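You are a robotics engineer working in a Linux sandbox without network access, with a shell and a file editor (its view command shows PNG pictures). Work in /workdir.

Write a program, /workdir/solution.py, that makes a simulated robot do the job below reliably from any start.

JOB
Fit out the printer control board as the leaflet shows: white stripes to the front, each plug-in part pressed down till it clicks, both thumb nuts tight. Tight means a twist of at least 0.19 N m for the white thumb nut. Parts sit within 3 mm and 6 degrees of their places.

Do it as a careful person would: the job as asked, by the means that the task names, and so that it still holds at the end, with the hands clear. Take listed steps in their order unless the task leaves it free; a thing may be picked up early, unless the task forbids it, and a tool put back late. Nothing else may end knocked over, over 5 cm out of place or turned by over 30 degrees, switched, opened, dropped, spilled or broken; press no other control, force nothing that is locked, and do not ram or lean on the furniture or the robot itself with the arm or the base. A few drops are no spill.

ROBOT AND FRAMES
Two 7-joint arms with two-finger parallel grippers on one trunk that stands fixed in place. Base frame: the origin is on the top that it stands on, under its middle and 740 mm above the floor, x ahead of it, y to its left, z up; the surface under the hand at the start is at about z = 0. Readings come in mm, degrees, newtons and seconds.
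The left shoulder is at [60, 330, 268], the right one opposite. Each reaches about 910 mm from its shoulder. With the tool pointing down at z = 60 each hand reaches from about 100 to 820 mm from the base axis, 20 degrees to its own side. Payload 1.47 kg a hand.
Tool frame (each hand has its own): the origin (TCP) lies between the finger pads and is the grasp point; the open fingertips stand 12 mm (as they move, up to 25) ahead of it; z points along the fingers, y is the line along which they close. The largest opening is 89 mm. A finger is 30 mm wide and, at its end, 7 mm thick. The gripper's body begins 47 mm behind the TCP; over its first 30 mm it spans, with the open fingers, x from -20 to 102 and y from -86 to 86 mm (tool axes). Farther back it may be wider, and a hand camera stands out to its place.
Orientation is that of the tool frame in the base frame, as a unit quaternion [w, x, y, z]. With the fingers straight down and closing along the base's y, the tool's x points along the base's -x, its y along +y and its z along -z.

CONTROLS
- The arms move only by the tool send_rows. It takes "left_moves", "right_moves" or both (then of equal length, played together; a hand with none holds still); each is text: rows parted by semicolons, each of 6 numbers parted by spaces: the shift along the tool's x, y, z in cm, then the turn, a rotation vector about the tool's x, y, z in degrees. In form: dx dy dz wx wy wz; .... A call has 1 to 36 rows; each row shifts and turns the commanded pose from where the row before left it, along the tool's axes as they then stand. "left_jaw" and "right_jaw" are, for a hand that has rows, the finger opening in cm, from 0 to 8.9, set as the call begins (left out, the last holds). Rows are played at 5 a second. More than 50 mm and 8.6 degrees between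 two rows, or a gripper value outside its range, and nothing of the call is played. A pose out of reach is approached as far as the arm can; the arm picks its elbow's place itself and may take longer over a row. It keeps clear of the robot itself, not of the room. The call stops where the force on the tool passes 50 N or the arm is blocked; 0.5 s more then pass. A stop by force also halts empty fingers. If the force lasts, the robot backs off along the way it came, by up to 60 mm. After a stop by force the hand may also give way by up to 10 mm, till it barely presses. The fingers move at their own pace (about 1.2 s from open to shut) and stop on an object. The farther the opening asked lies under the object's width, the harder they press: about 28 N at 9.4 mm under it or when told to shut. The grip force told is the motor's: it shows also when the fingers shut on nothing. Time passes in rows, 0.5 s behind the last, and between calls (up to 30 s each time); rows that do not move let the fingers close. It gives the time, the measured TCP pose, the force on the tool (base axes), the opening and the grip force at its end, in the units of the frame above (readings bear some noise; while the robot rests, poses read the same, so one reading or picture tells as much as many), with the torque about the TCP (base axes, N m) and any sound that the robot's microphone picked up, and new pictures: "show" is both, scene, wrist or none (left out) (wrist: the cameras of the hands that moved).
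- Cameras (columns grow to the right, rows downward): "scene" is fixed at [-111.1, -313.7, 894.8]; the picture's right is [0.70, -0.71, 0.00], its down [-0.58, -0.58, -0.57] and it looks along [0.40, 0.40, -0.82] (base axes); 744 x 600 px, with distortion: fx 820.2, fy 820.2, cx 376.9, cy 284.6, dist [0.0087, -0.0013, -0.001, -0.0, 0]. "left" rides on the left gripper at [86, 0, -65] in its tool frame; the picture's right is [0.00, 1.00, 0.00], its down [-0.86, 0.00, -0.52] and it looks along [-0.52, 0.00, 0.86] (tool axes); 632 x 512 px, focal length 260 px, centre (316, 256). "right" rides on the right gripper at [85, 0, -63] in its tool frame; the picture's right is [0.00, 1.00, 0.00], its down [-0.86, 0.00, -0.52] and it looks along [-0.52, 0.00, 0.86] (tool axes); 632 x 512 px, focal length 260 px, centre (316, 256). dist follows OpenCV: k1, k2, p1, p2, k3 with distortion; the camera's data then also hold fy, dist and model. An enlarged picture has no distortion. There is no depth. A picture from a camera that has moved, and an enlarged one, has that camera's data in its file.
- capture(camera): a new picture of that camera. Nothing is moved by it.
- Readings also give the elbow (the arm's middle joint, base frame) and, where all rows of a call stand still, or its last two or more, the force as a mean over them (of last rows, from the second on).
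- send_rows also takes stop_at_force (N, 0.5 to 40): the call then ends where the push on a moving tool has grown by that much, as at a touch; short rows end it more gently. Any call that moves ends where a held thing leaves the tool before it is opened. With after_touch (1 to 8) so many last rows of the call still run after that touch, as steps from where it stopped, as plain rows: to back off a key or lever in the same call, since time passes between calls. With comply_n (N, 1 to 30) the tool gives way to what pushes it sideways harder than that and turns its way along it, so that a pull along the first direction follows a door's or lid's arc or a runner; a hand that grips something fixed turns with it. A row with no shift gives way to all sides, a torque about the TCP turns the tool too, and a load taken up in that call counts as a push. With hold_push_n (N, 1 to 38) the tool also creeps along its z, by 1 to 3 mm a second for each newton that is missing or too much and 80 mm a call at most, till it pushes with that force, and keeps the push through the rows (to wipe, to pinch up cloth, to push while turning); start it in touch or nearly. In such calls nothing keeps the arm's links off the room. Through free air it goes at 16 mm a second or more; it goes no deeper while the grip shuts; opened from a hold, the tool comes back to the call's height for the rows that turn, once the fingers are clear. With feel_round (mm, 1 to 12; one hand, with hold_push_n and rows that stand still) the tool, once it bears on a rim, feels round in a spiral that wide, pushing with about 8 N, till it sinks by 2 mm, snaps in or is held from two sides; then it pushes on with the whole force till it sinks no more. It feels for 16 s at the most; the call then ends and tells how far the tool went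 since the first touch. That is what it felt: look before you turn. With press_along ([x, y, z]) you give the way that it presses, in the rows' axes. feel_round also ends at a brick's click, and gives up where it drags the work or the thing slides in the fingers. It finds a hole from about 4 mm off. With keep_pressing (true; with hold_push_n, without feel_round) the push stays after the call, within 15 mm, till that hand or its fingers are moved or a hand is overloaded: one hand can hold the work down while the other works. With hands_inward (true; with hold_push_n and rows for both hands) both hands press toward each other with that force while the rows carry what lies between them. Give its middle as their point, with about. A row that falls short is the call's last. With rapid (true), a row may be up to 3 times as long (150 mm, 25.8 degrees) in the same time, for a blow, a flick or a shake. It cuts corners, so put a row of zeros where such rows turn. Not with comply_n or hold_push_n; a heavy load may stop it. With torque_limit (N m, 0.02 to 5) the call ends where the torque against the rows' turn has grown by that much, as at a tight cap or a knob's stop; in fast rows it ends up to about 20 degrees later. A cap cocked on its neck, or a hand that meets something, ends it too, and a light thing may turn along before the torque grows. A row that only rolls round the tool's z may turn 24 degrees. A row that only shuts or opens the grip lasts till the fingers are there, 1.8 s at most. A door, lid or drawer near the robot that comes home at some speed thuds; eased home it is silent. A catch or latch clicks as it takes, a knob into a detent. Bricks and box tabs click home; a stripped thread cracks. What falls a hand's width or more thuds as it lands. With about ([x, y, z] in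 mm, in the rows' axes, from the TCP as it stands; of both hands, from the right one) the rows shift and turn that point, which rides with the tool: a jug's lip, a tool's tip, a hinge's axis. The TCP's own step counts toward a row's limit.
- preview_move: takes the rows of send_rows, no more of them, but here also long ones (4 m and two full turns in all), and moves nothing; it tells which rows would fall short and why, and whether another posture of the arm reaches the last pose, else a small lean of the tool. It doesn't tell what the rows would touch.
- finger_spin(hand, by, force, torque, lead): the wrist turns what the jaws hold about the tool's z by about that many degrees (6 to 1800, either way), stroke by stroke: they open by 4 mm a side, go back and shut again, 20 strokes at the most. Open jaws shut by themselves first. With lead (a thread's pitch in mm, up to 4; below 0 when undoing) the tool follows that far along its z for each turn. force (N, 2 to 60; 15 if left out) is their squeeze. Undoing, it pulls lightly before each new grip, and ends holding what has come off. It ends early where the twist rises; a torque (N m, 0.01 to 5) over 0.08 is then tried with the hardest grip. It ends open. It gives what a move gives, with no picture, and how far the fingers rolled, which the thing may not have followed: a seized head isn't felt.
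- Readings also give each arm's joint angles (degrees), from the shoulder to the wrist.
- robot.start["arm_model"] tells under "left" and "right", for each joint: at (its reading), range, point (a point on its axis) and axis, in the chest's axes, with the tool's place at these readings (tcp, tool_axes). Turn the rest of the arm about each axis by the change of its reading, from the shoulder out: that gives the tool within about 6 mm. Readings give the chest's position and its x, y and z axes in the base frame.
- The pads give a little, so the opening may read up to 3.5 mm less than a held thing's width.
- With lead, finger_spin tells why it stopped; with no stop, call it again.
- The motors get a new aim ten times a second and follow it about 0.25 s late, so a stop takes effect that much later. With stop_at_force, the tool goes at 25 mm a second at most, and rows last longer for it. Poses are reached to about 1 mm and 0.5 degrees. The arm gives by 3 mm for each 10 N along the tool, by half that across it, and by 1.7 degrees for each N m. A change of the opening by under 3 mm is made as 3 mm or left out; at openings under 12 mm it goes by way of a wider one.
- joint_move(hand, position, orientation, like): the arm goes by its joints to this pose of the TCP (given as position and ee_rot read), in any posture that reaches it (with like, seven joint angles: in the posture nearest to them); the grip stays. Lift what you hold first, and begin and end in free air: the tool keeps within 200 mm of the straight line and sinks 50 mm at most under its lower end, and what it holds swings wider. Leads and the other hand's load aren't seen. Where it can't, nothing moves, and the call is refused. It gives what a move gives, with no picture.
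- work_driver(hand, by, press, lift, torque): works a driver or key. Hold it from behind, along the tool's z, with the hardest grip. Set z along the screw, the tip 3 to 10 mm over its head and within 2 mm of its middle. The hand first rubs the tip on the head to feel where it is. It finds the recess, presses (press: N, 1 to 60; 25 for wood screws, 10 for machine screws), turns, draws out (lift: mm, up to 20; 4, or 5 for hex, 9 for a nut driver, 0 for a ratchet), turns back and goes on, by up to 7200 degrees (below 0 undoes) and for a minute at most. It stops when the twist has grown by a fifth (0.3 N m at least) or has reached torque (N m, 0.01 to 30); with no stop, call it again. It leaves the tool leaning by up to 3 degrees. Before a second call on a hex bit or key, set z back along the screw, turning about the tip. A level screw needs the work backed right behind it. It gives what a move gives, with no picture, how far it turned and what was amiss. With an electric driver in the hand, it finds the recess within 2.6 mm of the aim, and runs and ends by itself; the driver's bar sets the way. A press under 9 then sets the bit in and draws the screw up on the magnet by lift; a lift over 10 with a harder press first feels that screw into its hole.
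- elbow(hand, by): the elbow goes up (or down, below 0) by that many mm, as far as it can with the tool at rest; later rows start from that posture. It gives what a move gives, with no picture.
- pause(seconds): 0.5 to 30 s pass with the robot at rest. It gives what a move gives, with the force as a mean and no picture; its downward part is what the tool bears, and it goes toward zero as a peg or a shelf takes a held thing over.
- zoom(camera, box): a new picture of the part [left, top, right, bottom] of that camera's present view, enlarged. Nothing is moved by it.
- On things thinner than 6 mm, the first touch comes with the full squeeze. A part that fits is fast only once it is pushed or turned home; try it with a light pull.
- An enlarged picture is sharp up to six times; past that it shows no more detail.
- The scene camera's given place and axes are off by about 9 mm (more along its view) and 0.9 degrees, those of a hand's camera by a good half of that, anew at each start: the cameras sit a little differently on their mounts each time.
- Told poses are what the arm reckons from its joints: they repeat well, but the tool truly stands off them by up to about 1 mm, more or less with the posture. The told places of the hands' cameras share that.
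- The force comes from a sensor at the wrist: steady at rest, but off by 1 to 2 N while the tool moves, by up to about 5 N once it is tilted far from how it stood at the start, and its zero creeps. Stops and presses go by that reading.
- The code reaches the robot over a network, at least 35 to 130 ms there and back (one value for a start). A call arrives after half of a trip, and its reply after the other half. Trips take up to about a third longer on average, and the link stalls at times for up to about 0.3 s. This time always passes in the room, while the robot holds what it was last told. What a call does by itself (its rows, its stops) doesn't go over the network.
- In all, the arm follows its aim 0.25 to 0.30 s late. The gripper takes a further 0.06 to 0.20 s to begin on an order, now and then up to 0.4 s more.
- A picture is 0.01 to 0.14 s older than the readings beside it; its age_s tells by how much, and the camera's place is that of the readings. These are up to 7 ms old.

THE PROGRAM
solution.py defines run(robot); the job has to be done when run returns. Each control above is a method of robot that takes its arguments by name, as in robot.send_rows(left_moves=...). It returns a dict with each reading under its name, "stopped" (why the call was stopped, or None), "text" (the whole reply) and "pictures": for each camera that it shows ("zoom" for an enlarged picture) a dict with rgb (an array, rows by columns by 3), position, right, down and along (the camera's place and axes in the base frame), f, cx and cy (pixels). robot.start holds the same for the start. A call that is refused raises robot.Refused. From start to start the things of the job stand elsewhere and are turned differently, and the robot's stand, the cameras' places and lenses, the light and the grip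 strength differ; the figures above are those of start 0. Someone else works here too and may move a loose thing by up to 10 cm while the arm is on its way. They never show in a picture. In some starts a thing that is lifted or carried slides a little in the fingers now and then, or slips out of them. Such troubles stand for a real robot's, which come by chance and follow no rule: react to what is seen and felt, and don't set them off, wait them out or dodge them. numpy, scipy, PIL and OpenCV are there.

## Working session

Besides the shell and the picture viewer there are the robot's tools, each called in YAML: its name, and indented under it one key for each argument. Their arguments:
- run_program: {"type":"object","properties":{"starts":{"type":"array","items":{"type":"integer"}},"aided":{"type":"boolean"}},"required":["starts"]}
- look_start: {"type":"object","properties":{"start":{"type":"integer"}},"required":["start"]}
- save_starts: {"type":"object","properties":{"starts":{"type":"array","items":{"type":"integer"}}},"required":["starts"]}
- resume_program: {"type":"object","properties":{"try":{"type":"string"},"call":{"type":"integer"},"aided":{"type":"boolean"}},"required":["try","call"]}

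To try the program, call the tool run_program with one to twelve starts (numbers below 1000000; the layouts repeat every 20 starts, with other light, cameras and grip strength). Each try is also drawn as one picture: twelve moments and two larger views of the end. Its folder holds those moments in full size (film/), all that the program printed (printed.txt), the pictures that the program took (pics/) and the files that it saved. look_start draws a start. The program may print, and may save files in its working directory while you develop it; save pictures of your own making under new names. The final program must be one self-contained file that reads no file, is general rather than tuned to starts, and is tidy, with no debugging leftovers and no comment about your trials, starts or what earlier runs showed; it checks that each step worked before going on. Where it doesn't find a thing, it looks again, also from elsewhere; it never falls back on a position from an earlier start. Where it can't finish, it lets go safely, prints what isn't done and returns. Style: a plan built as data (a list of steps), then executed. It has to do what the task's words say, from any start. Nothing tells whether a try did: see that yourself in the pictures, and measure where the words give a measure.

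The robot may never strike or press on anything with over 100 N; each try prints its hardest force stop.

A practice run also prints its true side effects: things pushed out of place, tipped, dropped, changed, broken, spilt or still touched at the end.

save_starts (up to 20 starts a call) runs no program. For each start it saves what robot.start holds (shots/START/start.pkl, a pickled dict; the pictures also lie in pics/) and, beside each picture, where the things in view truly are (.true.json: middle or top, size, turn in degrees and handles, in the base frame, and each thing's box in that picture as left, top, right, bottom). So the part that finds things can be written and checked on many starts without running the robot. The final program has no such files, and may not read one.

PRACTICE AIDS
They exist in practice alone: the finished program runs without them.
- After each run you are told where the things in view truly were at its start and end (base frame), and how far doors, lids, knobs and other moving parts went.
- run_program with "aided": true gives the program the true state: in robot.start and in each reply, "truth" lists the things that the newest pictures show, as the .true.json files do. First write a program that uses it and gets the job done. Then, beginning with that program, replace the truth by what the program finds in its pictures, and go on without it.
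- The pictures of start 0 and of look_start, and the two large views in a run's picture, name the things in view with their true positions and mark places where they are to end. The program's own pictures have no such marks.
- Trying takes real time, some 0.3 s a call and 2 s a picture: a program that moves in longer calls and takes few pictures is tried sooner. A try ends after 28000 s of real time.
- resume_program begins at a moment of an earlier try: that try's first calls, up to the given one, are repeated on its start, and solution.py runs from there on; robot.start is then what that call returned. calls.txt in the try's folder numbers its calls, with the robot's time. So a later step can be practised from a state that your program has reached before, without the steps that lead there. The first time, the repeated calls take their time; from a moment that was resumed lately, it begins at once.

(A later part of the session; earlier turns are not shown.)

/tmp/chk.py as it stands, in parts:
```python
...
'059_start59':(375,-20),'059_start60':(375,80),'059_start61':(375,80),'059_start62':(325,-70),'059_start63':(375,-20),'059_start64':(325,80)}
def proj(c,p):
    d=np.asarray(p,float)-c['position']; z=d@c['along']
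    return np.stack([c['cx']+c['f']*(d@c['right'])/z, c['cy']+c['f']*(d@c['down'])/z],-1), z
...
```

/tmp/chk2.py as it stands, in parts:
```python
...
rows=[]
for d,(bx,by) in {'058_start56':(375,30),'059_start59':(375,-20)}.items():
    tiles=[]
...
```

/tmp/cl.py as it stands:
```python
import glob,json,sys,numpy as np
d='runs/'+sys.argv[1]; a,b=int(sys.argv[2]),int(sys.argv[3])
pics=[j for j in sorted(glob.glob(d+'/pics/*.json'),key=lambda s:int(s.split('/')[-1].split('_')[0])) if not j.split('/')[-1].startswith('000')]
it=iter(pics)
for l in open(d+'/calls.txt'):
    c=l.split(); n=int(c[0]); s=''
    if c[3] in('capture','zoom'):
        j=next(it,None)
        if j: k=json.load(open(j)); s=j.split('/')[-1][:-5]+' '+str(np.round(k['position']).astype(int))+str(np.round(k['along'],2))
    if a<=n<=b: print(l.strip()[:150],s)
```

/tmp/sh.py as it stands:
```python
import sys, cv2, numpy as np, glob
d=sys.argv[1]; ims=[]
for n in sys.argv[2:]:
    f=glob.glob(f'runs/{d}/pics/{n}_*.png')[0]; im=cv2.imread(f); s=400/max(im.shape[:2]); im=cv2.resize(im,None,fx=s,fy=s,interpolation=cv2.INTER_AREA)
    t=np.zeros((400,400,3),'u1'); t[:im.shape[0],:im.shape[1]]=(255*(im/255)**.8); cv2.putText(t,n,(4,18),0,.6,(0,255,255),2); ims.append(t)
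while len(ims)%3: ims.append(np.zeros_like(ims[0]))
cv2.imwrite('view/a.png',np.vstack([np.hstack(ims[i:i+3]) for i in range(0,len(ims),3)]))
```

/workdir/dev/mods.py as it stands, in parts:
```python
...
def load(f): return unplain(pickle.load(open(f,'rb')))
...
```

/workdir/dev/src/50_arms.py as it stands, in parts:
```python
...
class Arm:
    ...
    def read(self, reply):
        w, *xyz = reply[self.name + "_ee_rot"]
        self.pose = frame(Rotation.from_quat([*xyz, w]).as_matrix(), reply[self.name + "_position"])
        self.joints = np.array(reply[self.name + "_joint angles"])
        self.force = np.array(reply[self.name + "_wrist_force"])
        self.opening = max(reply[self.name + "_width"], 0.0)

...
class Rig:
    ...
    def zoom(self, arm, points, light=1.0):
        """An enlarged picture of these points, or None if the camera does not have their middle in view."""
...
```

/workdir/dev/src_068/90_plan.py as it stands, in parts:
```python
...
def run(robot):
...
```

run_program:
  starts: [89,90,91,92,93,94]

```text
start 89: the program ran to its end; ended at 1612 s after 880 calls; force stops 0; side effects: none; picture: runs/074_start89/film.png
truly, at the start (base frame, mm): orange fan bridge middle [263.0, 83.0, 8.0], turned 58.0 degrees; green motor driver middle [395.0, 158.0, 7.0], turned -166.0 degrees; green motor driver middle [466.0, 11.0, 7.0], turned 12.0 degrees; green motor driver middle [369.0, 248.0, 7.0], turned 122.0 degrees; purple motor driver middle [457.0, 77.0, 7.0], turned 33.0 degrees; purple motor driver middle [453.0, -125.0, 7.0], turned -132.0 degrees; blue radio module middle [534.0, 229.0, 7.0], turned 4.0 degrees; red fuse middle [388.0, -325.0, 3.0], turned 71.0 degrees; blue fuse middle [490.0, -213.0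, 3.0], turned -176.0 degrees; wide terminal block middle [200.0, -50.0, 6.0], turned -82.0 degrees; narrow terminal block middle [492.0, -57.0, 6.0], turned 130.0 degrees; white thumb nut middle [369.0, -196.0, 8.0], turned -78.0 degrees; white thumb nut middle [429.0, -220.0, 8.0], turned -55.0 degrees; teal filament spool middle [365.0, 335.0, 84.0], turned 0.0 degrees; grey spool chock middle [365.0, 335.0, 11.0], turned -90.0 degrees; ball bearing middle [408.0, 435.0, 15.0], turned -90.0 degrees
truly, at the end (base frame, mm): orange fan bridge middle [375.0, -20.0, 54.0], turned 90.0 degrees; green motor driver middle [375.0, -20.0, 27.0], turned -90.0 degrees; green motor driver middle [375.0, 36.0, 27.0], turned -90.0 degrees; green motor driver middle [375.0, 8.0, 27.0], turned -90.0 degrees; purple motor driver middle [375.0, -48.0, 27.0], turned -90.0 degrees; blue radio module middle [328.0, -80.0, 22.0], turned -90.0 degrees; red fuse middle [328.0, 43.0, 24.0], turned -90.0 degrees; blue fuse middle [328.0, 14.0, 24.0], turned -90.0 degrees; wide terminal block middle [328.0, -17.0, 25.0], turned -90.0 degrees; narrow terminal block middle [328.0, -44.0, 25.0], turned -90.0 degrees; white thumb nut middle [375.0, -110.0, 58.0], turned -98.0 degrees; white thumb nut middle [375.0, 70.0, 58.0], turned -40.0 degrees; teal filament spool middle [365.0, 335.0, 84.0], turned 0.0 degrees; black thumb nut middle [290.0, -538.0, 64.0], turned -90.0 degrees; small white gear middle [331.0, -600.0, 67.0], turned 0.0 degrees; big white gear middle [290.0, -600.0, 69.0], turned -90.0 degrees
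Trying again, since the green driver slipped out of the fingers.
Trying again, since the red fuse slipped out of the fingers.
Trying again, since the wide terminal block slipped out of the fingers.
The board is fitted out.

start 90: the program ran to its end; ended at 1418 s after 800 calls; force stops 0; side effects: none; picture: runs/074_start90/film.png
truly, at the start (base frame, mm): orange fan bridge middle [467.0, 9.0, 8.0], turned -79.0 degrees; green motor driver middle [257.0, 114.0, 7.0], turned -116.0 degrees; green motor driver middle [211.0, -46.0, 7.0], turned -174.0 degrees; green motor driver middle [195.0, 209.0, 7.0], turned 175.0 degrees; purple motor driver middle [489.0, 240.0, 7.0], turned -148.0 degrees; purple motor driver middle [297.0, 164.0, 7.0], turned -92.0 degrees; blue radio module middle [419.0, 173.0, 7.0], turned 108.0 degrees; red fuse middle [251.0, -17.0, 3.0], turned -89.0 degrees; blue fuse middle [425.0, -300.0, 3.0], turned 34.0 degrees; wide terminal block middle [132.0, -211.0, 6.0], turned -169.0 degrees; narrow terminal block middle [262.0, 18.0, 6.0], turned 165.0 degrees; white thumb nut middle [450.0, -156.0, 8.0], turned -67.0 degrees; white thumb nut middle [381.0, -156.0, 8.0], turned -99.0 degrees; teal filament spool middle [365.0, 385.0, 84.0], turned 0.0 degrees; leaflet middle [634.0, 30.0, 133.0], turned -90.0 degrees; grey spool chock middle [365.0, 385.0, 11.0], turned -90.0 degrees
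truly, at the end (base frame, mm): orange fan bridge middle [375.0, 29.0, 54.0], turned -90.0 degrees; green motor driver middle [375.0, 30.0, 27.0], turned -90.0 degrees; blue radio module middle [328.0, -30.0, 22.0], turned -89.0 degrees; red fuse middle [328.0, 93.0, 24.0], turned 90.0 degrees; blue fuse middle [328.0, 64.0, 24.0], turned 89.0 degrees; wide terminal block middle [328.0, 33.0, 25.0], turned -90.0 degrees; narrow terminal block middle [328.0, 6.0, 25.0], turned -90.0 degrees; white thumb nut middle [375.0, -60.0, 58.0], turned -68.0 degrees; white thumb nut middle [375.0, 120.0, 58.0], turned -100.0 degrees; teal filament spool middle [365.0, 385.0, 84.0], turned 0.0 degrees; black thumb nut middle [290.0, -488.0, 64.0], turned -90.0 degrees; small white gear middle [331.0, -550.0, 67.0], turned 0.0 degrees; big white gear middle [290.0, -550.0, 69.0], turned -90.0 degrees; green bearing cover middle [290.0, -550.0, 51.0], turned -90.0 degrees; new drive shaft middle [290.0, -550.0, 50.0], turned -90.0 degrees; clogged drive shaft middle [305.0, -380.0, 39.0], turned -90.0 degrees
Trying again, since the green driver does not lie where and as it did.
Trying again, since the green driver has slid in the fingers.
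Trying again, since the green driver has slid in the fingers.
The board is fitted out.

start 91: the program ran to its end; ended at 1424 s after 753 calls; force stops 0; side effects: none; picture: runs/074_start91/film.png
truly, at the start (base frame, mm): orange fan bridge middle [425.0, 30.0, 8.0], turned -90.0 degrees; green motor driver middle [373.0, 186.0, 7.0], turned 55.0 degrees; green motor driver middle [177.0, -50.0, 7.0], turned 155.0 degrees; green motor driver middle [328.0, 264.0, 7.0], turned 36.0 degrees; purple motor driver middle [124.0, 98.0, 7.0], turned 77.0 degrees; purple motor driver middle [440.0, -110.0, 7.0], turned 62.0 degrees; blue radio module middle [302.0, 190.0, 7.0], turned -110.0 degrees; red fuse middle [171.0, -127.0, 3.0], turned 37.0 degrees; blue fuse middle [228.0, -14.0, 3.0], turned -172.0 degrees; wide terminal block middle [164.0, -240.0, 6.0], turned -20.0 degrees; narrow terminal block middle [218.0, -296.0, 6.0], turned 124.0 degrees; white thumb nut middle [348.0, -132.0, 8.0], turned 77.0 degrees; white thumb nut middle [420.0, -191.0, 8.0], turned 130.0 degrees; leaflet middle [580.0, 47.0, 133.0], turned -89.0 degrees; teal filament spool middle [315.0, 385.0, 84.0], turned 0.0 degrees; white plug holder middle [240.0, -170.0, 5.0], turned -90.0 degrees
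truly, at the end (base frame, mm): orange fan bridge middle [325.0, 30.0, 54.0], turned -90.0 degrees; blue radio module middle [278.0, -30.0, 22.0], turned -90.0 degrees; red fuse middle [278.0, 93.0, 24.0], turned 90.0 degrees; blue fuse middle [278.0, 64.0, 24.0], turned 91.0 degrees; wide terminal block middle [278.0, 33.0, 25.0], turned -90.0 degrees; narrow terminal block middle [278.0, 6.0, 25.0], turned -90.0 degrees; white thumb nut middle [325.0, -60.0, 58.0], turned 51.0 degrees; white thumb nut middle [325.0, 120.0, 58.0], turned 141.0 degrees; teal filament spool middle [315.0, 385.0, 84.0], turned 0.0 degrees; black thumb nut middle [240.0, -488.0, 64.0], turned -90.0 degrees; small white gear middle [281.0, -550.0, 67.0], turned 0.0 degrees; big white gear middle [240.0, -550.0, 69.0], turned -90.0 degrees; green bearing cover middle [240.0, -550.0, 51.0], turned -90.0 degrees; clogged drive shaft middle [255.0, -380.0, 39.0], turned -90.0 degrees; ball bearing middle [316.0, 485.0, 15.0], turned -90.0 degrees; leaflet middle [534.0, -550.0, 133.0], turned -90.0 degrees
The board is fitted out.

start 92: the program ran to its end; ended at 1487 s after 780 calls; force stops 0; side effects: none; picture: runs/074_start92/film.png
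truly, at the start (base frame, mm): orange fan bridge middle [419.0, -145.0, 8.0], turned 85.0 degrees; green motor driver middle [308.0, 229.0, 7.0], turned 41.0 degrees; green motor driver middle [431.0, 0.0, 7.0], turned 170.0 degrees; purple motor driver middle [161.0, 151.0, 7.0], turned 145.0 degrees; purple motor driver middle [286.0, 280.0, 7.0], turned -2.0 degrees; blue radio module middle [205.0, 10.0, 7.0], turned -112.0 degrees; red fuse middle [168.0, -166.0, 3.0], turned 114.0 degrees; blue fuse middle [163.0, 99.0, 3.0], turned -46.0 degrees; wide terminal block middle [347.0, -311.0, 6.0], turned 89.0 degrees; narrow terminal block middle [131.0, 10.0, 6.0], turned -103.0 degrees; white thumb nut middle [235.0, -50.0, 8.0], turned -149.0 degrees; white thumb nut middle [341.0, -211.0, 8.0], turned -80.0 degrees; leaflet middle [534.0, -550.0, 133.0], turned -90.0 degrees; clogged drive shaft middle [255.0, -380.0, 39.0], turned -90.0 degrees; black thumb nut middle [240.0, -488.0, 64.0], turned -90.0 degrees; small white gear middle [281.0, -550.0, 67.0], turned 0.0 degrees
truly, at the end (base frame, mm): orange fan bridge middle [325.0, 31.0, 54.0], turned 90.0 degrees; blue radio module middle [278.0, -30.0, 22.0], turned -90.0 degrees; red fuse middle [278.0, 93.0, 24.0], turned 90.0 degrees; blue fuse middle [278.0, 64.0, 24.0], turned 90.0 degrees; wide terminal block middle [278.0, 33.0, 25.0], turned -90.0 degrees; narrow terminal block middle [278.0, 6.0, 25.0], turned -90.0 degrees; white thumb nut middle [325.0, -60.0, 58.0], turned 172.0 degrees; white thumb nut middle [325.0, 120.0, 58.0], turned -69.0 degrees; teal filament spool middle [315.0, 385.0, 84.0], turned 0.0 degrees; black thumb nut middle [240.0, -488.0, 64.0], turned -90.0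 degrees; small white gear middle [281.0, -550.0, 67.0], turned 0.0 degrees; big white gear middle [240.0, -550.0, 69.0], turned -90.0 degrees; green bearing cover middle [240.0, -550.0, 51.0], turned -90.0 degrees; clogged drive shaft middle [255.0, -380.0, 39.0], turned -90.0 degrees; leaflet middle [534.0, -550.0, 133.0], turned -90.0 degrees; idler bearing middle [218.0, -550.0, 35.0], turned -90.0 degrees
The board is fitted out.

start 93: the program ran to its end; ended at 1834 s after 939 calls; force stops 0; side effects: none; picture: runs/074_start93/film.png
truly, at the start (base frame, mm): orange fan bridge middle [435.0, -27.0, 8.0], turned -90.0 degrees; green motor driver middle [235.0, -36.0, 7.0], turned 55.0 degrees; green motor driver middle [438.0, 173.0, 7.0], turned -20.0 degrees; green motor driver middle [279.0, 139.0, 7.0], turned 85.0 degrees; purple motor driver middle [234.0, -80.0, 7.0], turned -12.0 degrees; purple motor driver middle [177.0, -59.0, 7.0], turned -85.0 degrees; blue radio module middle [345.0, 230.0, 7.0], turned -103.0 degrees; red fuse middle [388.0, -214.0, 3.0], turned -99.0 degrees; blue fuse middle [122.0, 45.0, 3.0], turned 161.0 degrees; wide terminal block middle [432.0, -211.0, 6.0], turned 124.0 degrees; narrow terminal block middle [368.0, -35.0, 6.0], turned -109.0 degrees; white thumb nut middle [322.0, -175.0, 8.0], turned -164.0 degrees; white thumb nut middle [397.0, -292.0, 8.0], turned -139.0 degrees; teal filament spool middle [315.0, 335.0, 84.0], turned 0.0 degrees; leaflet middle [571.0, -25.0, 133.0], turned -90.0 degrees; grey spool chock middle [315.0, 335.0, 11.0], turned -90.0 degrees
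truly, at the end (base frame, mm): orange fan bridge middle [326.0, -19.0, 54.0], turned -90.0 degrees; blue radio module middle [278.0, -80.0, 22.0], turned -91.0 degrees; red fuse middle [278.0, 43.0, 24.0], turned 90.0 degrees; blue fuse middle [278.0, 14.0, 24.0], turned 90.0 degrees; wide terminal block middle [278.0, -17.0, 25.0], turned -90.0 degrees; narrow terminal block middle [278.0, -44.0, 25.0], turned -90.0 degrees; white thumb nut middle [325.0, -110.0, 58.0], turned -160.0 degrees; white thumb nut middle [325.0, 70.0, 58.0], turned -129.0 degrees; teal filament spool middle [315.0, 335.0, 84.0], turned 0.0 degrees; black thumb nut middle [240.0, -538.0, 64.0], turned -90.0 degrees; small white gear middle [281.0, -600.0, 67.0], turned 0.0 degrees; clogged drive shaft middle [255.0, -430.0, 39.0], turned -90.0 degrees; big white gear middle [240.0, -600.0, 69.0], turned -90.0 degrees; green bearing cover middle [240.0, -600.0, 51.0], turned -90.0 degrees; new drive shaft middle [240.0, -600.0, 50.0], turned -90.0 degrees; orange shaft holder middle [255.0, -430.0, 8.0], turned -90.0 degrees
Trying again, since the green driver has slid in the fingers.
Trying again, since the green driver has slid in the fingers.
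Trying again, since the purple driver has slid in the fingers.
The board is fitted out.

start 94: the program ran to its end; ended at 1718 s after 928 calls; force stops 0; side effects: none; picture: runs/074_start94/film.png
truly, at the start (base frame, mm): orange fan bridge middle [445.0, 212.0, 8.0], turned 92.0 degrees; green motor driver middle [502.0, 273.0, 7.0], turned 39.0 degrees; green motor driver middle [285.0, 184.0, 7.0], turned 88.0 degrees; green motor driver middle [449.0, -49.0, 7.0], turned -157.0 degrees; purple motor driver middle [228.0, 20.0, 7.0], turned 136.0 degrees; purple motor driver middle [245.0, 359.0, 7.0], turned -55.0 degrees; blue radio module middle [368.0, 266.0, 7.0], turned -53.0 degrees; red fuse middle [231.0, -186.0, 3.0], turned 38.0 degrees; blue fuse middle [347.0, -209.0, 3.0], turned 44.0 degrees; wide terminal block middle [221.0, 125.0, 6.0], turned 44.0 degrees; narrow terminal block middle [386.0, -59.0, 6.0], turned 151.0 degrees; white thumb nut middle [470.0, 21.0, 8.0], turned -101.0 degrees; white thumb nut middle [406.0, -179.0, 8.0], turned -62.0 degrees; teal filament spool middle [365.0, 435.0, 84.0], turned 0.0 degrees; white plug holder middle [290.0, -120.0, 5.0], turned -90.0 degrees; grey spool chock middle [365.0, 435.0, 11.0], turned -90.0 degrees
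truly, at the end (base frame, mm): orange fan bridge middle [375.0, 80.0, 54.0], turned 90.0 degrees; green motor driver middle [375.0, 80.0, 27.0], turned -90.0 degrees; green motor driver middle [375.0, 108.0, 27.0], turned -90.0 degrees; green motor driver middle [375.0, 136.0, 27.0], turned -90.0 degrees; purple motor driver middle [375.0, 52.0, 27.0], turned -90.0 degrees; purple motor driver middle [375.0, 24.0, 27.0], turned -90.0 degrees; blue radio module middle [328.0, 20.0, 22.0], turned -90.0 degrees; red fuse middle [328.0, 143.0, 24.0], turned 90.0 degrees; blue fuse middle [328.0, 114.0, 24.0], turned 90.0 degrees; wide terminal block middle [328.0, 83.0, 25.0], turned -90.0 degrees; narrow terminal block middle [328.0, 56.0, 25.0], turned -90.0 degrees; white thumb nut middle [375.0, 170.0, 58.0], turned -131.0 degrees; white thumb nut middle [375.0, -10.0, 58.0], turned -67.0 degrees; teal filament spool middle [365.0, 435.0, 84.0], turned 0.0 degrees; black thumb nut middle [290.0, -438.0, 64.0], turned -90.0 degrees; small white gear middle [331.0, -500.0, 67.0], turned 0.0 degrees
Trying again, since the green driver has slid in the fingers.
Trying again, since the fingers did not get a proper hold of the purple driver.
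Trying again, since the purple driver did not slide.
Trying again, since the purple driver did not slide.
Trying again, since the purple driver did not slide.
The board is fitted out.
```

run_program:
  starts: [95,96,97,98,99,100]

```text
start 95: the program ran to its end; ended at 2561 s after 1385 calls; force stops 0; side effects: none; picture: runs/075_start95/film.png
truly, at the start (base frame, mm): orange fan bridge middle [375.0, -20.0, 8.0], turned -90.0 degrees; green motor driver middle [180.0, 75.0, 7.0], turned 70.0 degrees; green motor driver middle [7.0, 90.0, 7.0], turned 123.0 degrees; green motor driver middle [319.0, 109.0, 7.0], turned -95.0 degrees; purple motor driver middle [323.0, 179.0, 7.0], turned 104.0 degrees; purple motor driver middle [315.0, 254.0, 7.0], turned 57.0 degrees; blue radio module middle [378.0, 245.0, 7.0], turned 168.0 degrees; red fuse middle [267.0, -190.0, 3.0], turned -15.0 degrees; blue fuse middle [137.0, -135.0, 3.0], turned -3.0 degrees; wide terminal block middle [395.0, -170.0, 6.0], turned -48.0 degrees; narrow terminal block middle [262.0, -289.0, 6.0], turned -69.0 degrees; white thumb nut middle [324.0, -157.0, 8.0], turned -82.0 degrees; white thumb nut middle [313.0, -240.0, 8.0], turned -105.0 degrees; teal filament spool middle [265.0, 335.0, 84.0], turned 0.0 degrees; leaflet middle [534.0, -20.0, 133.0], turned -90.0 degrees; white plug holder middle [190.0, -220.0, 5.0], turned -90.0 degrees
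truly, at the end (base frame, mm): orange fan bridge middle [275.0, -21.0, 54.0], turned -90.0 degrees; green motor driver middle [275.0, -20.0, 27.0], turned -90.0 degrees; purple motor driver middle [275.0, -48.0, 27.0], turned -90.0 degrees; blue radio module middle [228.0, -80.0, 22.0], turned -89.0 degrees; red fuse middle [228.0, 43.0, 24.0], turned -90.0 degrees; blue fuse middle [228.0, 14.0, 24.0], turned 90.0 degrees; wide terminal block middle [228.0, -17.0, 25.0], turned -90.0 degrees; narrow terminal block middle [228.0, -44.0, 25.0], turned -90.0 degrees; white thumb nut middle [275.0, -110.0, 58.0], turned -98.0 degrees; white thumb nut middle [275.0, 70.0, 58.0], turned -161.0 degrees; teal filament spool middle [265.0, 335.0, 84.0], turned 0.0 degrees; black thumb nut middle [190.0, -538.0, 64.0], turned -90.0 degrees; small white gear middle [231.0, -600.0, 67.0], turned 0.0 degrees; leaflet middle [484.0, -600.0, 133.0], turned -90.0 degrees; ball bearing middle [266.0, 435.0, 15.0], turned -90.0 degrees; clogged drive shaft middle [205.0, -430.0, 39.0], turned -90.0 degrees
Trying again, since the right arm finds no free way.
Trying again, since the right arm finds no free way.
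Trying again, since no good hold of a green driver was to be had.
Trying again, since the green driver has slid in the fingers.
Trying again, since the purple driver has slid in the fingers.
Trying again, since the blue fuse does not lie where and as it did.
Trying again, since the blue fuse slipped out of the fingers.
Trying again, since the radio module has slid in the fingers.
Trying again, since the radio module has slid in the fingers.
Trying again, since the radio module slipped out of the fingers.
Trying again, since the radio module slipped out of the fingers.
The board is fitted out.

start 96: the program ran to its end; ended at 1901 s after 941 calls; force stops 0; side effects: none; picture: runs/075_start96/film.png
truly, at the start (base frame, mm): orange fan bridge middle [445.0, -11.0, 8.0], turned -94.0 degrees; green motor driver middle [235.0, 47.0, 7.0], turned 29.0 degrees; green motor driver middle [187.0, 184.0, 7.0], turned -113.0 degrees; green motor driver middle [495.0, 121.0, 7.0], turned 151.0 degrees; purple motor driver middle [265.0, 254.0, 7.0], turned 51.0 degrees; purple motor driver middle [240.0, 100.0, 7.0], turned 79.0 degrees; blue radio module middle [206.0, 342.0, 7.0], turned -168.0 degrees; red fuse middle [252.0, -270.0, 3.0], turned -168.0 degrees; blue fuse middle [280.0, -59.0, 3.0], turned 94.0 degrees; wide terminal block middle [177.0, -152.0, 6.0], turned 39.0 degrees; narrow terminal block middle [342.0, -195.0, 6.0], turned -109.0 degrees; white thumb nut middle [367.0, -126.0, 8.0], turned -28.0 degrees; white thumb nut middle [421.0, -208.0, 8.0], turned -86.0 degrees; leaflet middle [628.0, -31.0, 133.0], turned -91.0 degrees; teal filament spool middle [365.0, 385.0, 84.0], turned 0.0 degrees; white plug holder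 middle [290.0, -170.0, 5.0], turned -90.0 degrees
truly, at the end (base frame, mm): orange fan bridge middle [375.0, 31.0, 54.0], turned -90.0 degrees; green motor driver middle [375.0, 86.0, 27.0], turned -90.0 degrees; green motor driver middle [375.0, 58.0, 27.0], turned -90.0 degrees; green motor driver middle [375.0, 30.0, 27.0], turned -90.0 degrees; purple motor driver middle [375.0, 2.0, 27.0], turned -90.0 degrees; purple motor driver middle [375.0, -26.0, 27.0], turned -90.0 degrees; blue radio module middle [328.0, -30.0, 23.0], turned -90.0 degrees; red fuse middle [328.0, 93.0, 24.0], turned 90.0 degrees; blue fuse middle [328.0, 64.0, 24.0], turned 90.0 degrees; wide terminal block middle [328.0, 33.0, 25.0], turned -90.0 degrees; narrow terminal block middle [328.0, 6.0, 25.0], turned -90.0 degrees; white thumb nut middle [375.0, -60.0, 58.0], turned -36.0 degrees; white thumb nut middle [375.0, 120.0, 58.0], turned -70.0 degrees; teal filament spool middle [365.0, 385.0, 84.0], turned 0.0 degrees; black thumb nut middle [290.0, -488.0, 64.0], turned -90.0 degrees; small white gear middle [331.0, -550.0, 67.0], turned 0.0 degrees
Trying again, since the fingers did not get a proper hold of the green driver.
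Trying again, since the green driver does not lie where and as it did.
Trying again, since the purple driver has slid in the fingers.
Trying again, since the fingers did not get a proper hold of the radio module.
Trying again, since the radio module has slid in the fingers.
Trying again, since the radio module does not go in.
The board is fitted out.

start 97: the program ran to its end; ended at 1462 s after 790 calls; force stops 0; side effects: none; picture: runs/075_start97/film.png
truly, at the start (base frame, mm): orange fan bridge middle [470.0, 28.0, 8.0], turned 95.0 degrees; green motor driver middle [240.0, 2.0, 7.0], turned -89.0 degrees; green motor driver middle [231.0, 114.0, 7.0], turned -105.0 degrees; green motor driver middle [157.0, 120.0, 7.0], turned 28.0 degrees; purple motor driver middle [170.0, 37.0, 7.0], turned -44.0 degrees; purple motor driver middle [344.0, 125.0, 7.0], turned -23.0 degrees; blue radio module middle [283.0, 99.0, 7.0], turned 144.0 degrees; red fuse middle [405.0, -416.0, 3.0], turned -68.0 degrees; blue fuse middle [108.0, -193.0, 3.0], turned -69.0 degrees; wide terminal block middle [476.0, -263.0, 6.0], turned 44.0 degrees; narrow terminal block middle [274.0, -61.0, 6.0], turned -62.0 degrees; white thumb nut middle [468.0, -208.0, 8.0], turned 139.0 degrees; white thumb nut middle [399.0, -280.0, 8.0], turned -89.0 degrees; teal filament spool middle [365.0, 285.0, 84.0], turned 0.0 degrees; white plug holder middle [290.0, -270.0, 5.0], turned -90.0 degrees; leaflet middle [629.0, -80.0, 133.0], turned -89.0 degrees
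truly, at the end (base frame, mm): orange fan bridge middle [374.0, -70.0, 54.0], turned 90.0 degrees; green motor driver middle [375.0, -70.0, 27.0], turned -90.0 degrees; green motor driver middle [375.0, -14.0, 27.0], turned -90.0 degrees; green motor driver middle [375.0, -42.0, 27.0], turned -90.0 degrees; purple motor driver middle [375.0, -98.0, 27.0], turned -90.0 degrees; purple motor driver middle [375.0, -126.0, 27.0], turned -90.0 degrees; blue radio module middle [328.0, -130.0, 22.0], turned -90.0 degrees; red fuse middle [328.0, -7.0, 24.0], turned -90.0 degrees; blue fuse middle [328.0, -36.0, 24.0], turned 89.0 degrees; wide terminal block middle [328.0, -67.0, 25.0], turned -90.0 degrees; narrow terminal block middle [328.0, -94.0, 25.0], turned -90.0 degrees; white thumb nut middle [375.0, -160.0, 58.0], turned 112.0 degrees; white thumb nut middle [375.0, 20.0, 58.0], turned -67.0 degrees; teal filament spool middle [365.0, 285.0, 84.0], turned 0.0 degrees; black thumb nut middle [290.0, -588.0, 64.0], turned -90.0 degrees; clogged drive shaft middle [305.0, -480.0, 39.0], turned -90.0 degrees
Trying again, since the green driver slipped out of the fingers.
Trying again, since the left arm finds no free way.
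Trying again, since the narrow terminal block slipped out of the fingers.
The board is fitted out.

start 98: the program ran to its end; ended at 1993 s after 1054 calls; force stops 0; side effects: none; picture: runs/075_start98/film.png
truly, at the start (base frame, mm): orange fan bridge middle [468.0, 124.0, 8.0], turned -86.0 degrees; green motor driver middle [282.0, 179.0, 7.0], turned 97.0 degrees; green motor driver middle [371.0, 308.0, 7.0], turned -25.0 degrees; green motor driver middle [212.0, 127.0, 7.0], turned 57.0 degrees; purple motor driver middle [240.0, 65.0, 7.0], turned 173.0 degrees; purple motor driver middle [440.0, 267.0, 7.0], turned 154.0 degrees; blue radio module middle [142.0, 97.0, 7.0], turned -23.0 degrees; red fuse middle [471.0, -42.0, 3.0], turned -84.0 degrees; blue fuse middle [500.0, -153.0, 3.0], turned -152.0 degrees; wide terminal block middle [367.0, -38.0, 10.0], turned 50.0 degrees; narrow terminal block middle [262.0, 128.0, 6.0], turned 26.0 degrees; white thumb nut middle [371.0, -95.0, 8.0], turned -110.0 degrees; white thumb nut middle [425.0, -159.0, 8.0], turned -81.0 degrees; leaflet middle [621.0, 102.0, 133.0], turned -89.0 degrees; teal filament spool middle [365.0, 435.0, 84.0], turned 0.0 degrees; white plug holder middle [290.0, -120.0, 5.0], turned -90.0 degrees
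truly, at the end (base frame, mm): orange fan bridge middle [375.0, 80.0, 54.0], turned -90.0 degrees; blue radio module middle [328.0, 20.0, 22.0], turned -91.0 degrees; red fuse middle [328.0, 143.0, 24.0], turned 90.0 degrees; blue fuse middle [328.0, 114.0, 24.0], turned 91.0 degrees; wide terminal block middle [328.0, 83.0, 25.0], turned -90.0 degrees; narrow terminal block middle [328.0, 56.0, 25.0], turned -90.0 degrees; white thumb nut middle [375.0, 170.0, 58.0], turned -99.0 degrees; white thumb nut middle [375.0, -10.0, 58.0], turned -98.0 degrees; teal filament spool middle [365.0, 435.0, 84.0], turned 0.0 degrees; black thumb nut middle [290.0, -438.0, 64.0], turned -90.0 degrees; small white gear middle [331.0, -500.0, 67.0], turned 0.0 degrees; big white gear middle [290.0, -500.0, 69.0], turned -90.0 degrees; green bearing cover middle [290.0, -500.0, 51.0], turned -90.0 degrees; idler bearing middle [268.0, -500.0, 35.0], turned -90.0 degrees; clogged drive shaft middle [305.0, -330.0, 39.0], turned -90.0 degrees; leaflet middle [584.0, -500.0, 133.0], turned -90.0 degrees
Trying again, since the green driver slipped out of the fingers.
Trying again, since the right arm's moves were refused.
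Trying again, since the purple driver slipped out of the fingers.
Trying again, since the fan bridge did not slide.
Trying again, since the fingers did not get a proper hold of the fan bridge.
Trying again, since the thumb nut has slid in the fingers.
The board is fitted out.

start 99: the program ran to its end; ended at 1742 s after 878 calls; force stops 0; side effects: none; picture: runs/075_start99/film.png
truly, at the start (base frame, mm): orange fan bridge middle [481.0, 54.0, 8.0], turned -93.0 degrees; green motor driver middle [421.0, 54.0, 7.0], turned 101.0 degrees; green motor driver middle [207.0, 174.0, 7.0], turned -156.0 degrees; green motor driver middle [272.0, 124.0, 7.0], turned 29.0 degrees; purple motor driver middle [216.0, 5.0, 7.0], turned 49.0 degrees; purple motor driver middle [162.0, 17.0, 7.0], turned -55.0 degrees; blue radio module middle [438.0, 236.0, 7.0], turned 56.0 degrees; red fuse middle [269.0, 58.0, 3.0], turned -23.0 degrees; blue fuse middle [211.0, 102.0, 3.0], turned -5.0 degrees; wide terminal block middle [168.0, -284.0, 6.0], turned -12.0 degrees; narrow terminal block middle [395.0, -184.0, 6.0], turned -30.0 degrees; white thumb nut middle [467.0, -87.0, 8.0], turned -130.0 degrees; white thumb nut middle [480.0, -152.0, 8.0], turned -113.0 degrees; teal filament spool middle [365.0, 335.0, 84.0], turned 0.0 degrees; white plug holder middle [290.0, -220.0, 5.0], turned -90.0 degrees; grey spool chock middle [365.0, 335.0, 11.0], turned -90.0 degrees
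truly, at the end (base frame, mm): orange fan bridge middle [375.0, -20.0, 54.0], turned -90.0 degrees; green motor driver middle [375.0, 36.0, 27.0], turned -90.0 degrees; blue radio module middle [328.0, -80.0, 22.0], turned -90.0 degrees; red fuse middle [328.0, 43.0, 24.0], turned -90.0 degrees; blue fuse middle [328.0, 14.0, 24.0], turned 90.0 degrees; wide terminal block middle [328.0, -17.0, 25.0], turned -90.0 degrees; narrow terminal block middle [328.0, -44.0, 25.0], turned -90.0 degrees; white thumb nut middle [375.0, -110.0, 58.0], turned -157.0 degrees; white thumb nut middle [375.0, 70.0, 58.0], turned -97.0 degrees; teal filament spool middle [365.0, 335.0, 84.0], turned 0.0 degrees; black thumb nut middle [290.0, -538.0, 64.0], turned -90.0 degrees; small white gear middle [331.0, -600.0, 67.0], turned 0.0 degrees; big white gear middle [290.0, -600.0, 69.0], turned -90.0 degrees; clogged drive shaft middle [305.0, -430.0, 39.0], turned -90.0 degrees; green bearing cover middle [290.0, -600.0, 51.0], turned -90.0 degrees; ball bearing middle [324.0, 435.0, 15.0], turned -90.0 degrees
Trying again, since the fingers did not get a proper hold of the green driver.
Trying again, since the purple driver has slid in the fingers.
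Trying again, since the narrow terminal block lies askew in the fingers.
The board is fitted out.

start 100: the program ran to its end; ended at 3619 s after 1892 calls; force stops 0; side effects: none; picture: runs/075_start100/film.png
truly, at the start (base frame, mm): orange fan bridge middle [482.0, -113.0, 8.0], turned 99.0 degrees; green motor driver middle [220.0, 358.0, 7.0], turned 115.0 degrees; green motor driver middle [475.0, 209.0, 7.0], turned -136.0 degrees; green motor driver middle [197.0, 116.0, 7.0], turned 124.0 degrees; purple motor driver middle [229.0, 267.0, 7.0], turned 44.0 degrees; purple motor driver middle [331.0, 261.0, 7.0], turned 2.0 degrees; blue radio module middle [461.0, 279.0, 7.0], turned -16.0 degrees; red fuse middle [232.0, -41.0, 3.0], turned -88.0 degrees; blue fuse middle [180.0, -182.0, 3.0], turned -35.0 degrees; wide terminal block middle [349.0, -211.0, 6.0], turned -106.0 degrees; narrow terminal block middle [289.0, 41.0, 6.0], turned 67.0 degrees; white thumb nut middle [474.0, 40.0, 8.0], turned -113.0 degrees; white thumb nut middle [372.0, -80.0, 8.0], turned -63.0 degrees; white plug holder middle [290.0, -120.0, 5.0], turned -90.0 degrees; teal filament spool middle [365.0, 435.0, 84.0], turned 0.0 degrees; clogged drive shaft middle [305.0, -330.0, 39.0], turned -90.0 degrees
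truly, at the end (base frame, mm): orange fan bridge middle [482.0, -113.0, 8.0], turned 99.0 degrees; green motor driver middle [375.0, 108.0, 27.0], turned -90.0 degrees; green motor driver middle [375.0, 136.0, 27.0], turned -90.0 degrees; green motor driver middle [375.0, 80.0, 27.0], turned -90.0 degrees; purple motor driver middle [375.0, 24.0, 27.0], turned -90.0 degrees; purple motor driver middle [375.0, 52.0, 27.0], turned -90.0 degrees; blue radio module middle [360.0, 8.0, 30.0], turned 5.0 degrees; red fuse middle [328.0, 143.0, 24.0], turned 90.0 degrees; blue fuse middle [328.0, 114.0, 24.0], turned 90.0 degrees; wide terminal block middle [328.0, 83.0, 25.0], turned -90.0 degrees; narrow terminal block middle [328.0, 56.0, 25.0], turned -90.0 degrees; white thumb nut middle [474.0, 40.0, 8.0], turned -113.0 degrees; white thumb nut middle [372.0, -80.0, 8.0], turned -63.0 degrees; teal filament spool middle [365.0, 435.0, 84.0], turned 0.0 degrees; black thumb nut middle [290.0, -438.0, 64.0], turned -90.0 degrees; small white gear middle [331.0, -500.0, 67.0], turned 0.0 degrees
Trying again, since the green driver has slid in the fingers.
Trying again, since the narrow terminal block does not lie where and as it did.
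Trying again, since the fingers did not get a proper hold of the radio module.
Trying again, since the radio module has slid in the fingers.
Trying again, since the radio module slipped out of the fingers.
Trying again, since no radio module is to be found.
Trying again, since no radio module is to be found.
Stopped: no good hold of a radio module was to be had.
Not done: plug radio module (front right); lay fan bridge (both studs); lay thumb nut (left stud); tighten thumb nut (left stud); lay thumb nut (right stud); tighten thumb nut (right stud).
```

View /workdir/runs/075_start100/film.png

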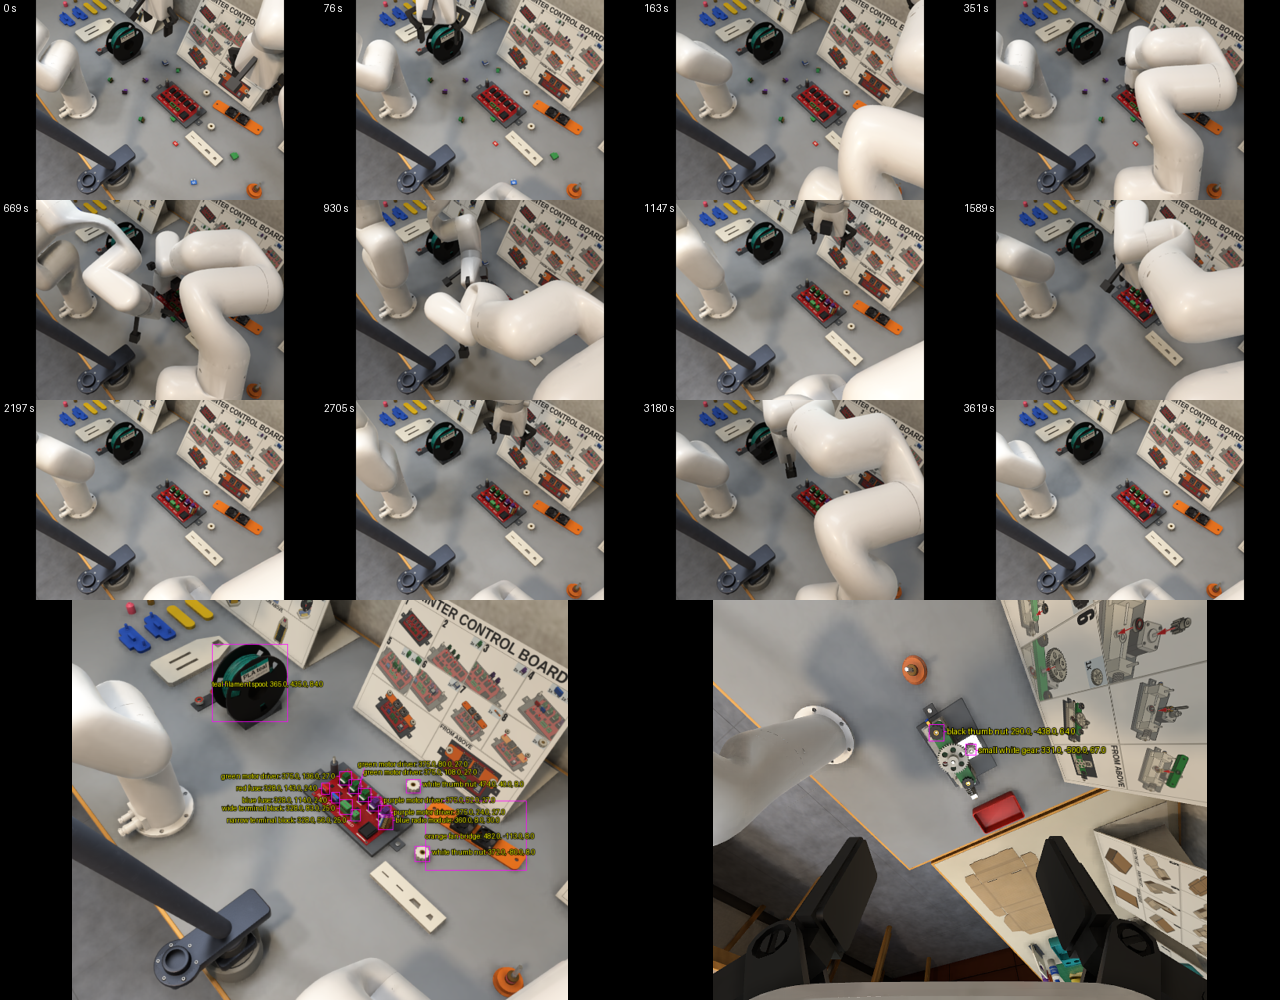

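```bash
cd /workdir && python3 - <<'E'
s=open('/tmp/chk.py').read()
i=s.index('ends={'); j=s.index('def proj')
s=s[:i]+"""ends={'074_start89':(375,-20),'074_start90':(375,30),'074_start91':(325,30),'074_start92':(325,30),'074_start93':(325,-20),'074_start94':(375,80),
'075_start95':(275,-20),'075_start96':(375,30),'075_start97':(375,-70),'075_start98':(375,80),'075_start99':(375,-20),'075_start100':(375,80)}
"""+s[j:]
open('/tmp/chk.py','w').write(s)
E
python3 /tmp/chk.py | tr '\n' ';'; grep pause runs/075_start100/calls.txt | tr '\n' ';'
```

```text
074_start89 636_left.json 1.08;074_start90 446_right.json 1.09;074_start91 693_zoom.json 2.06;074_start92 608_right.json 1.11;074_start93 900_zoom.json 2.35;074_start94 784_right.json 1.4;075_start95 1335_zoom.json 2.33;075_start96 none;075_start97 608_left.json 0.82;075_start98 956_zoom.json 2.09;075_start99 679_right.json 1.32;075_start100 588_left.json 2.73;218 333.8 s pause;539 802.4 s pause;633 978.8 s pause;655 1024.2 s pause;661 1033.8 s pause;867 1360.7 s pause;1123 1828.3 s pause;1891 3616.8 s pause;
```

View /workdir/view/chk.png

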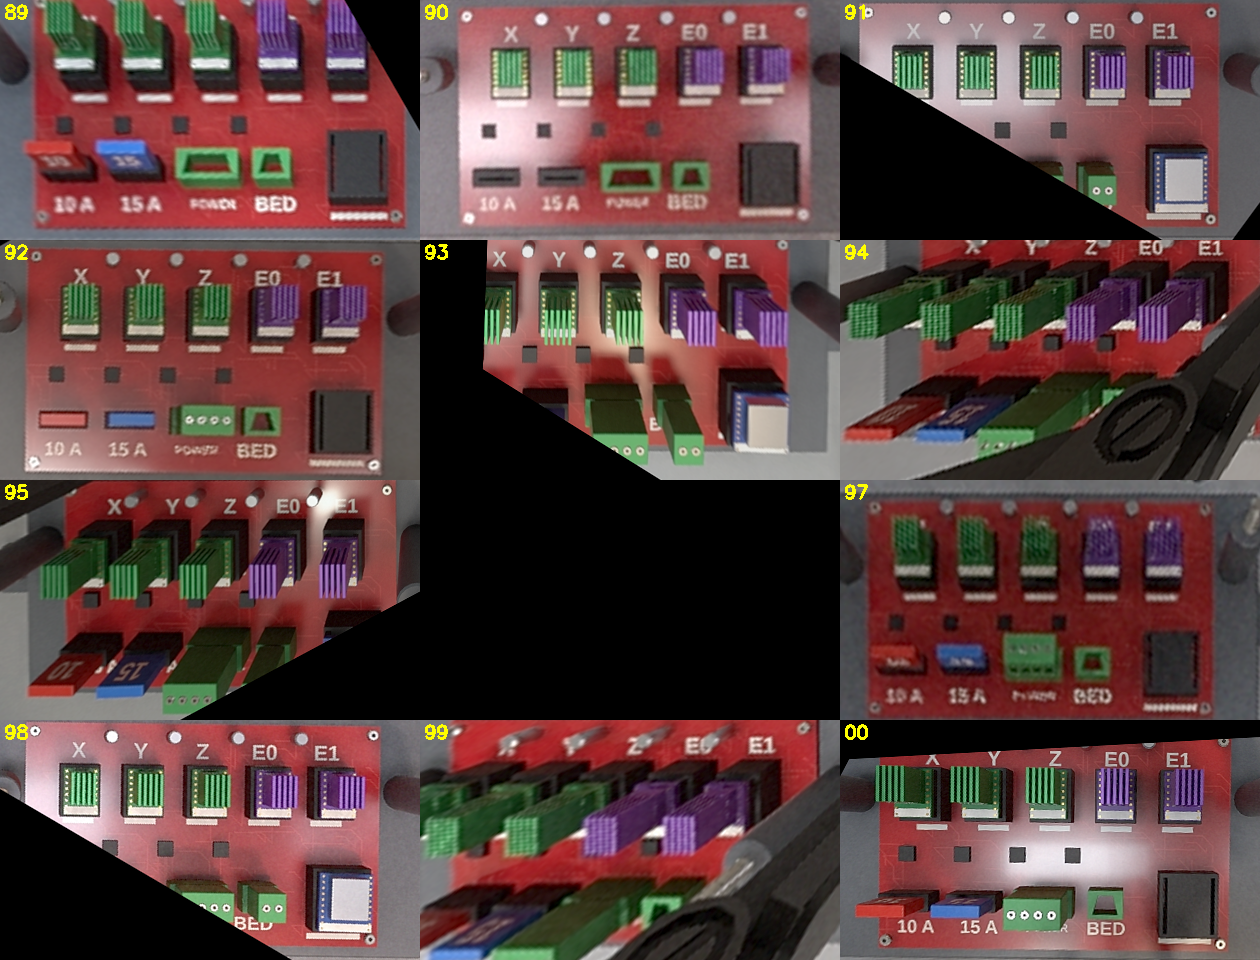

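```bash
cd /workdir && sed -i "s/{'058_start56':(375,30),'059_start59':(375,-20)}/{'074_start93':(325,-20),'075_start99':(375,-20),'075_start95':(275,-20)}/" /tmp/chk2.py && python3 /tmp/chk2.py && python3 - <<'E'
import glob,json,cv2,numpy as np
out=[];seen=[]
for j in sorted(glob.glob('runs/075_start100/pics/*zoom.json'),key=lambda s:int(s.split('/')[-1].split('_')[0])):
    n=int(j.split('/')[-1].split('_')[0])
    if n<690: continue
    c=json.load(open(j)); d=np.array((360,8,30.))-c['position']; z=d@c['along']; u=c['cx']+c['f']*(d@c['right'])/z; v=c['cy']+c['f']*(d@c['down'])/z
    if 200<u<430 and 150<v<360 and c['f']/z>3 and all(np.linalg.norm(np.subtract(c['along'],a))>.25 for a in seen): seen.append(c['along']); out.append('%03d'%n)
print(out)
import subprocess; subprocess.run(['python3','/tmp/sh.py','075_start100',*out[:6]])
E
python3 /tmp/cl.py 075_start100 1124 1892 | awk '{print $4}' | sort | uniq -c; python3 /tmp/cl.py 075_start100 1124 1892 | grep -v zoom | sed -n 1,400p | awk '{printf "%s:%s ", $1, substr($4,1,1)}' | cut -c1-1500
```

```text
['709', '727', '734', '741', '758', '794', '800']
    116 capture
    206 joint_move
      1 pause
     88 send_rows
    358 zoom
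1124:s 1125:j 1126:j 1127:c 1132:j 1133:s 1134:j 1135:c 1139:s 1140:j 1141:c 1146:s 1147:j 1148:j 1149:c 1153:j 1154:s 1155:j 1156:c 1159:s 1160:j 1161:c 1166:j 1167:s 1168:j 1169:c 1173:s 1174:j 1175:j 1176:c 1182:s 1183:j 1184:j 1185:c 1189:j 1190:s 1191:j 1192:c 1195:j 1196:j 1197:c 1201:j 1202:s 1203:j 1204:c 1206:j 1207:j 1208:s 1209:j 1210:c 1212:s 1213:j 1214:j 1215:c 1219:s 1220:j 1221:j 1222:c 1226:s 1227:j 1228:j 1229:c 1234:s 1235:j 1236:c 1241:s 1242:j 1243:j 1244:c 1248:j 1249:s 1250:j 1251:c 1256:s 1257:j 1258:c 1263:j 1264:s 1265:j 1266:c 1270:s 1271:j 1272:j 1273:c 1277:s 1278:j 1279:j 1280:c 1284:j 1285:s 1286:j 1287:c 1291:j 1292:j 1293:c 1297:j 1298:j 1299:c 1300:j 1301:c 1303:j 1304:c 1307:j 1308:c 1316:j 1317:j 1318:c 1324:j 1325:c 1328:j 1329:c 1331:j 1332:c 1336:j 1337:j 1338:c 1348:j 1349:j 1350:c 1353:j 1354:j 1355:c 1358:j 1359:s 1360:j 1361:j 1362:c 1365:s 1366:j 1367:c 1372:j 1373:s 1374:j 1375:c 1379:s 1380:j 1381:j 1382:c 1387:s 1388:j 1389:j 1390:c 1394:j 1395:s 1396:j 1397:c 1403:s 1404:j 1405:c 1410:j 1411:s 1412:j 1413:c 1417:s 1418:j 1419:j 1420:c 1425:s 1426:j 1427:j 1428:c 1432:j 1433:s 1434:j 1435:c 1440:j 1441:j 1442:c 1446:j 1447:s 1448:j 1449:c 1451:j 1452:s 1453:j 1454:c 1456:s 1457:j 1458:j 1459:c 1463:s 1464:j 1465:j 1466:c 1470:s 1471:j 1472:j 1473:c 1477:s 1478:j 1479:c 1484:s 1485:j 1486:j 1487:c 1491:j 1492:s 1493:j 1494:c 1497:s 1498:j 1499:c 1504:j 1505:s 1506:j 1507:c 1511:s 1512:j 1513:j 1514:c 1520:s 1521:j 1522:j 1523:c 15
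```

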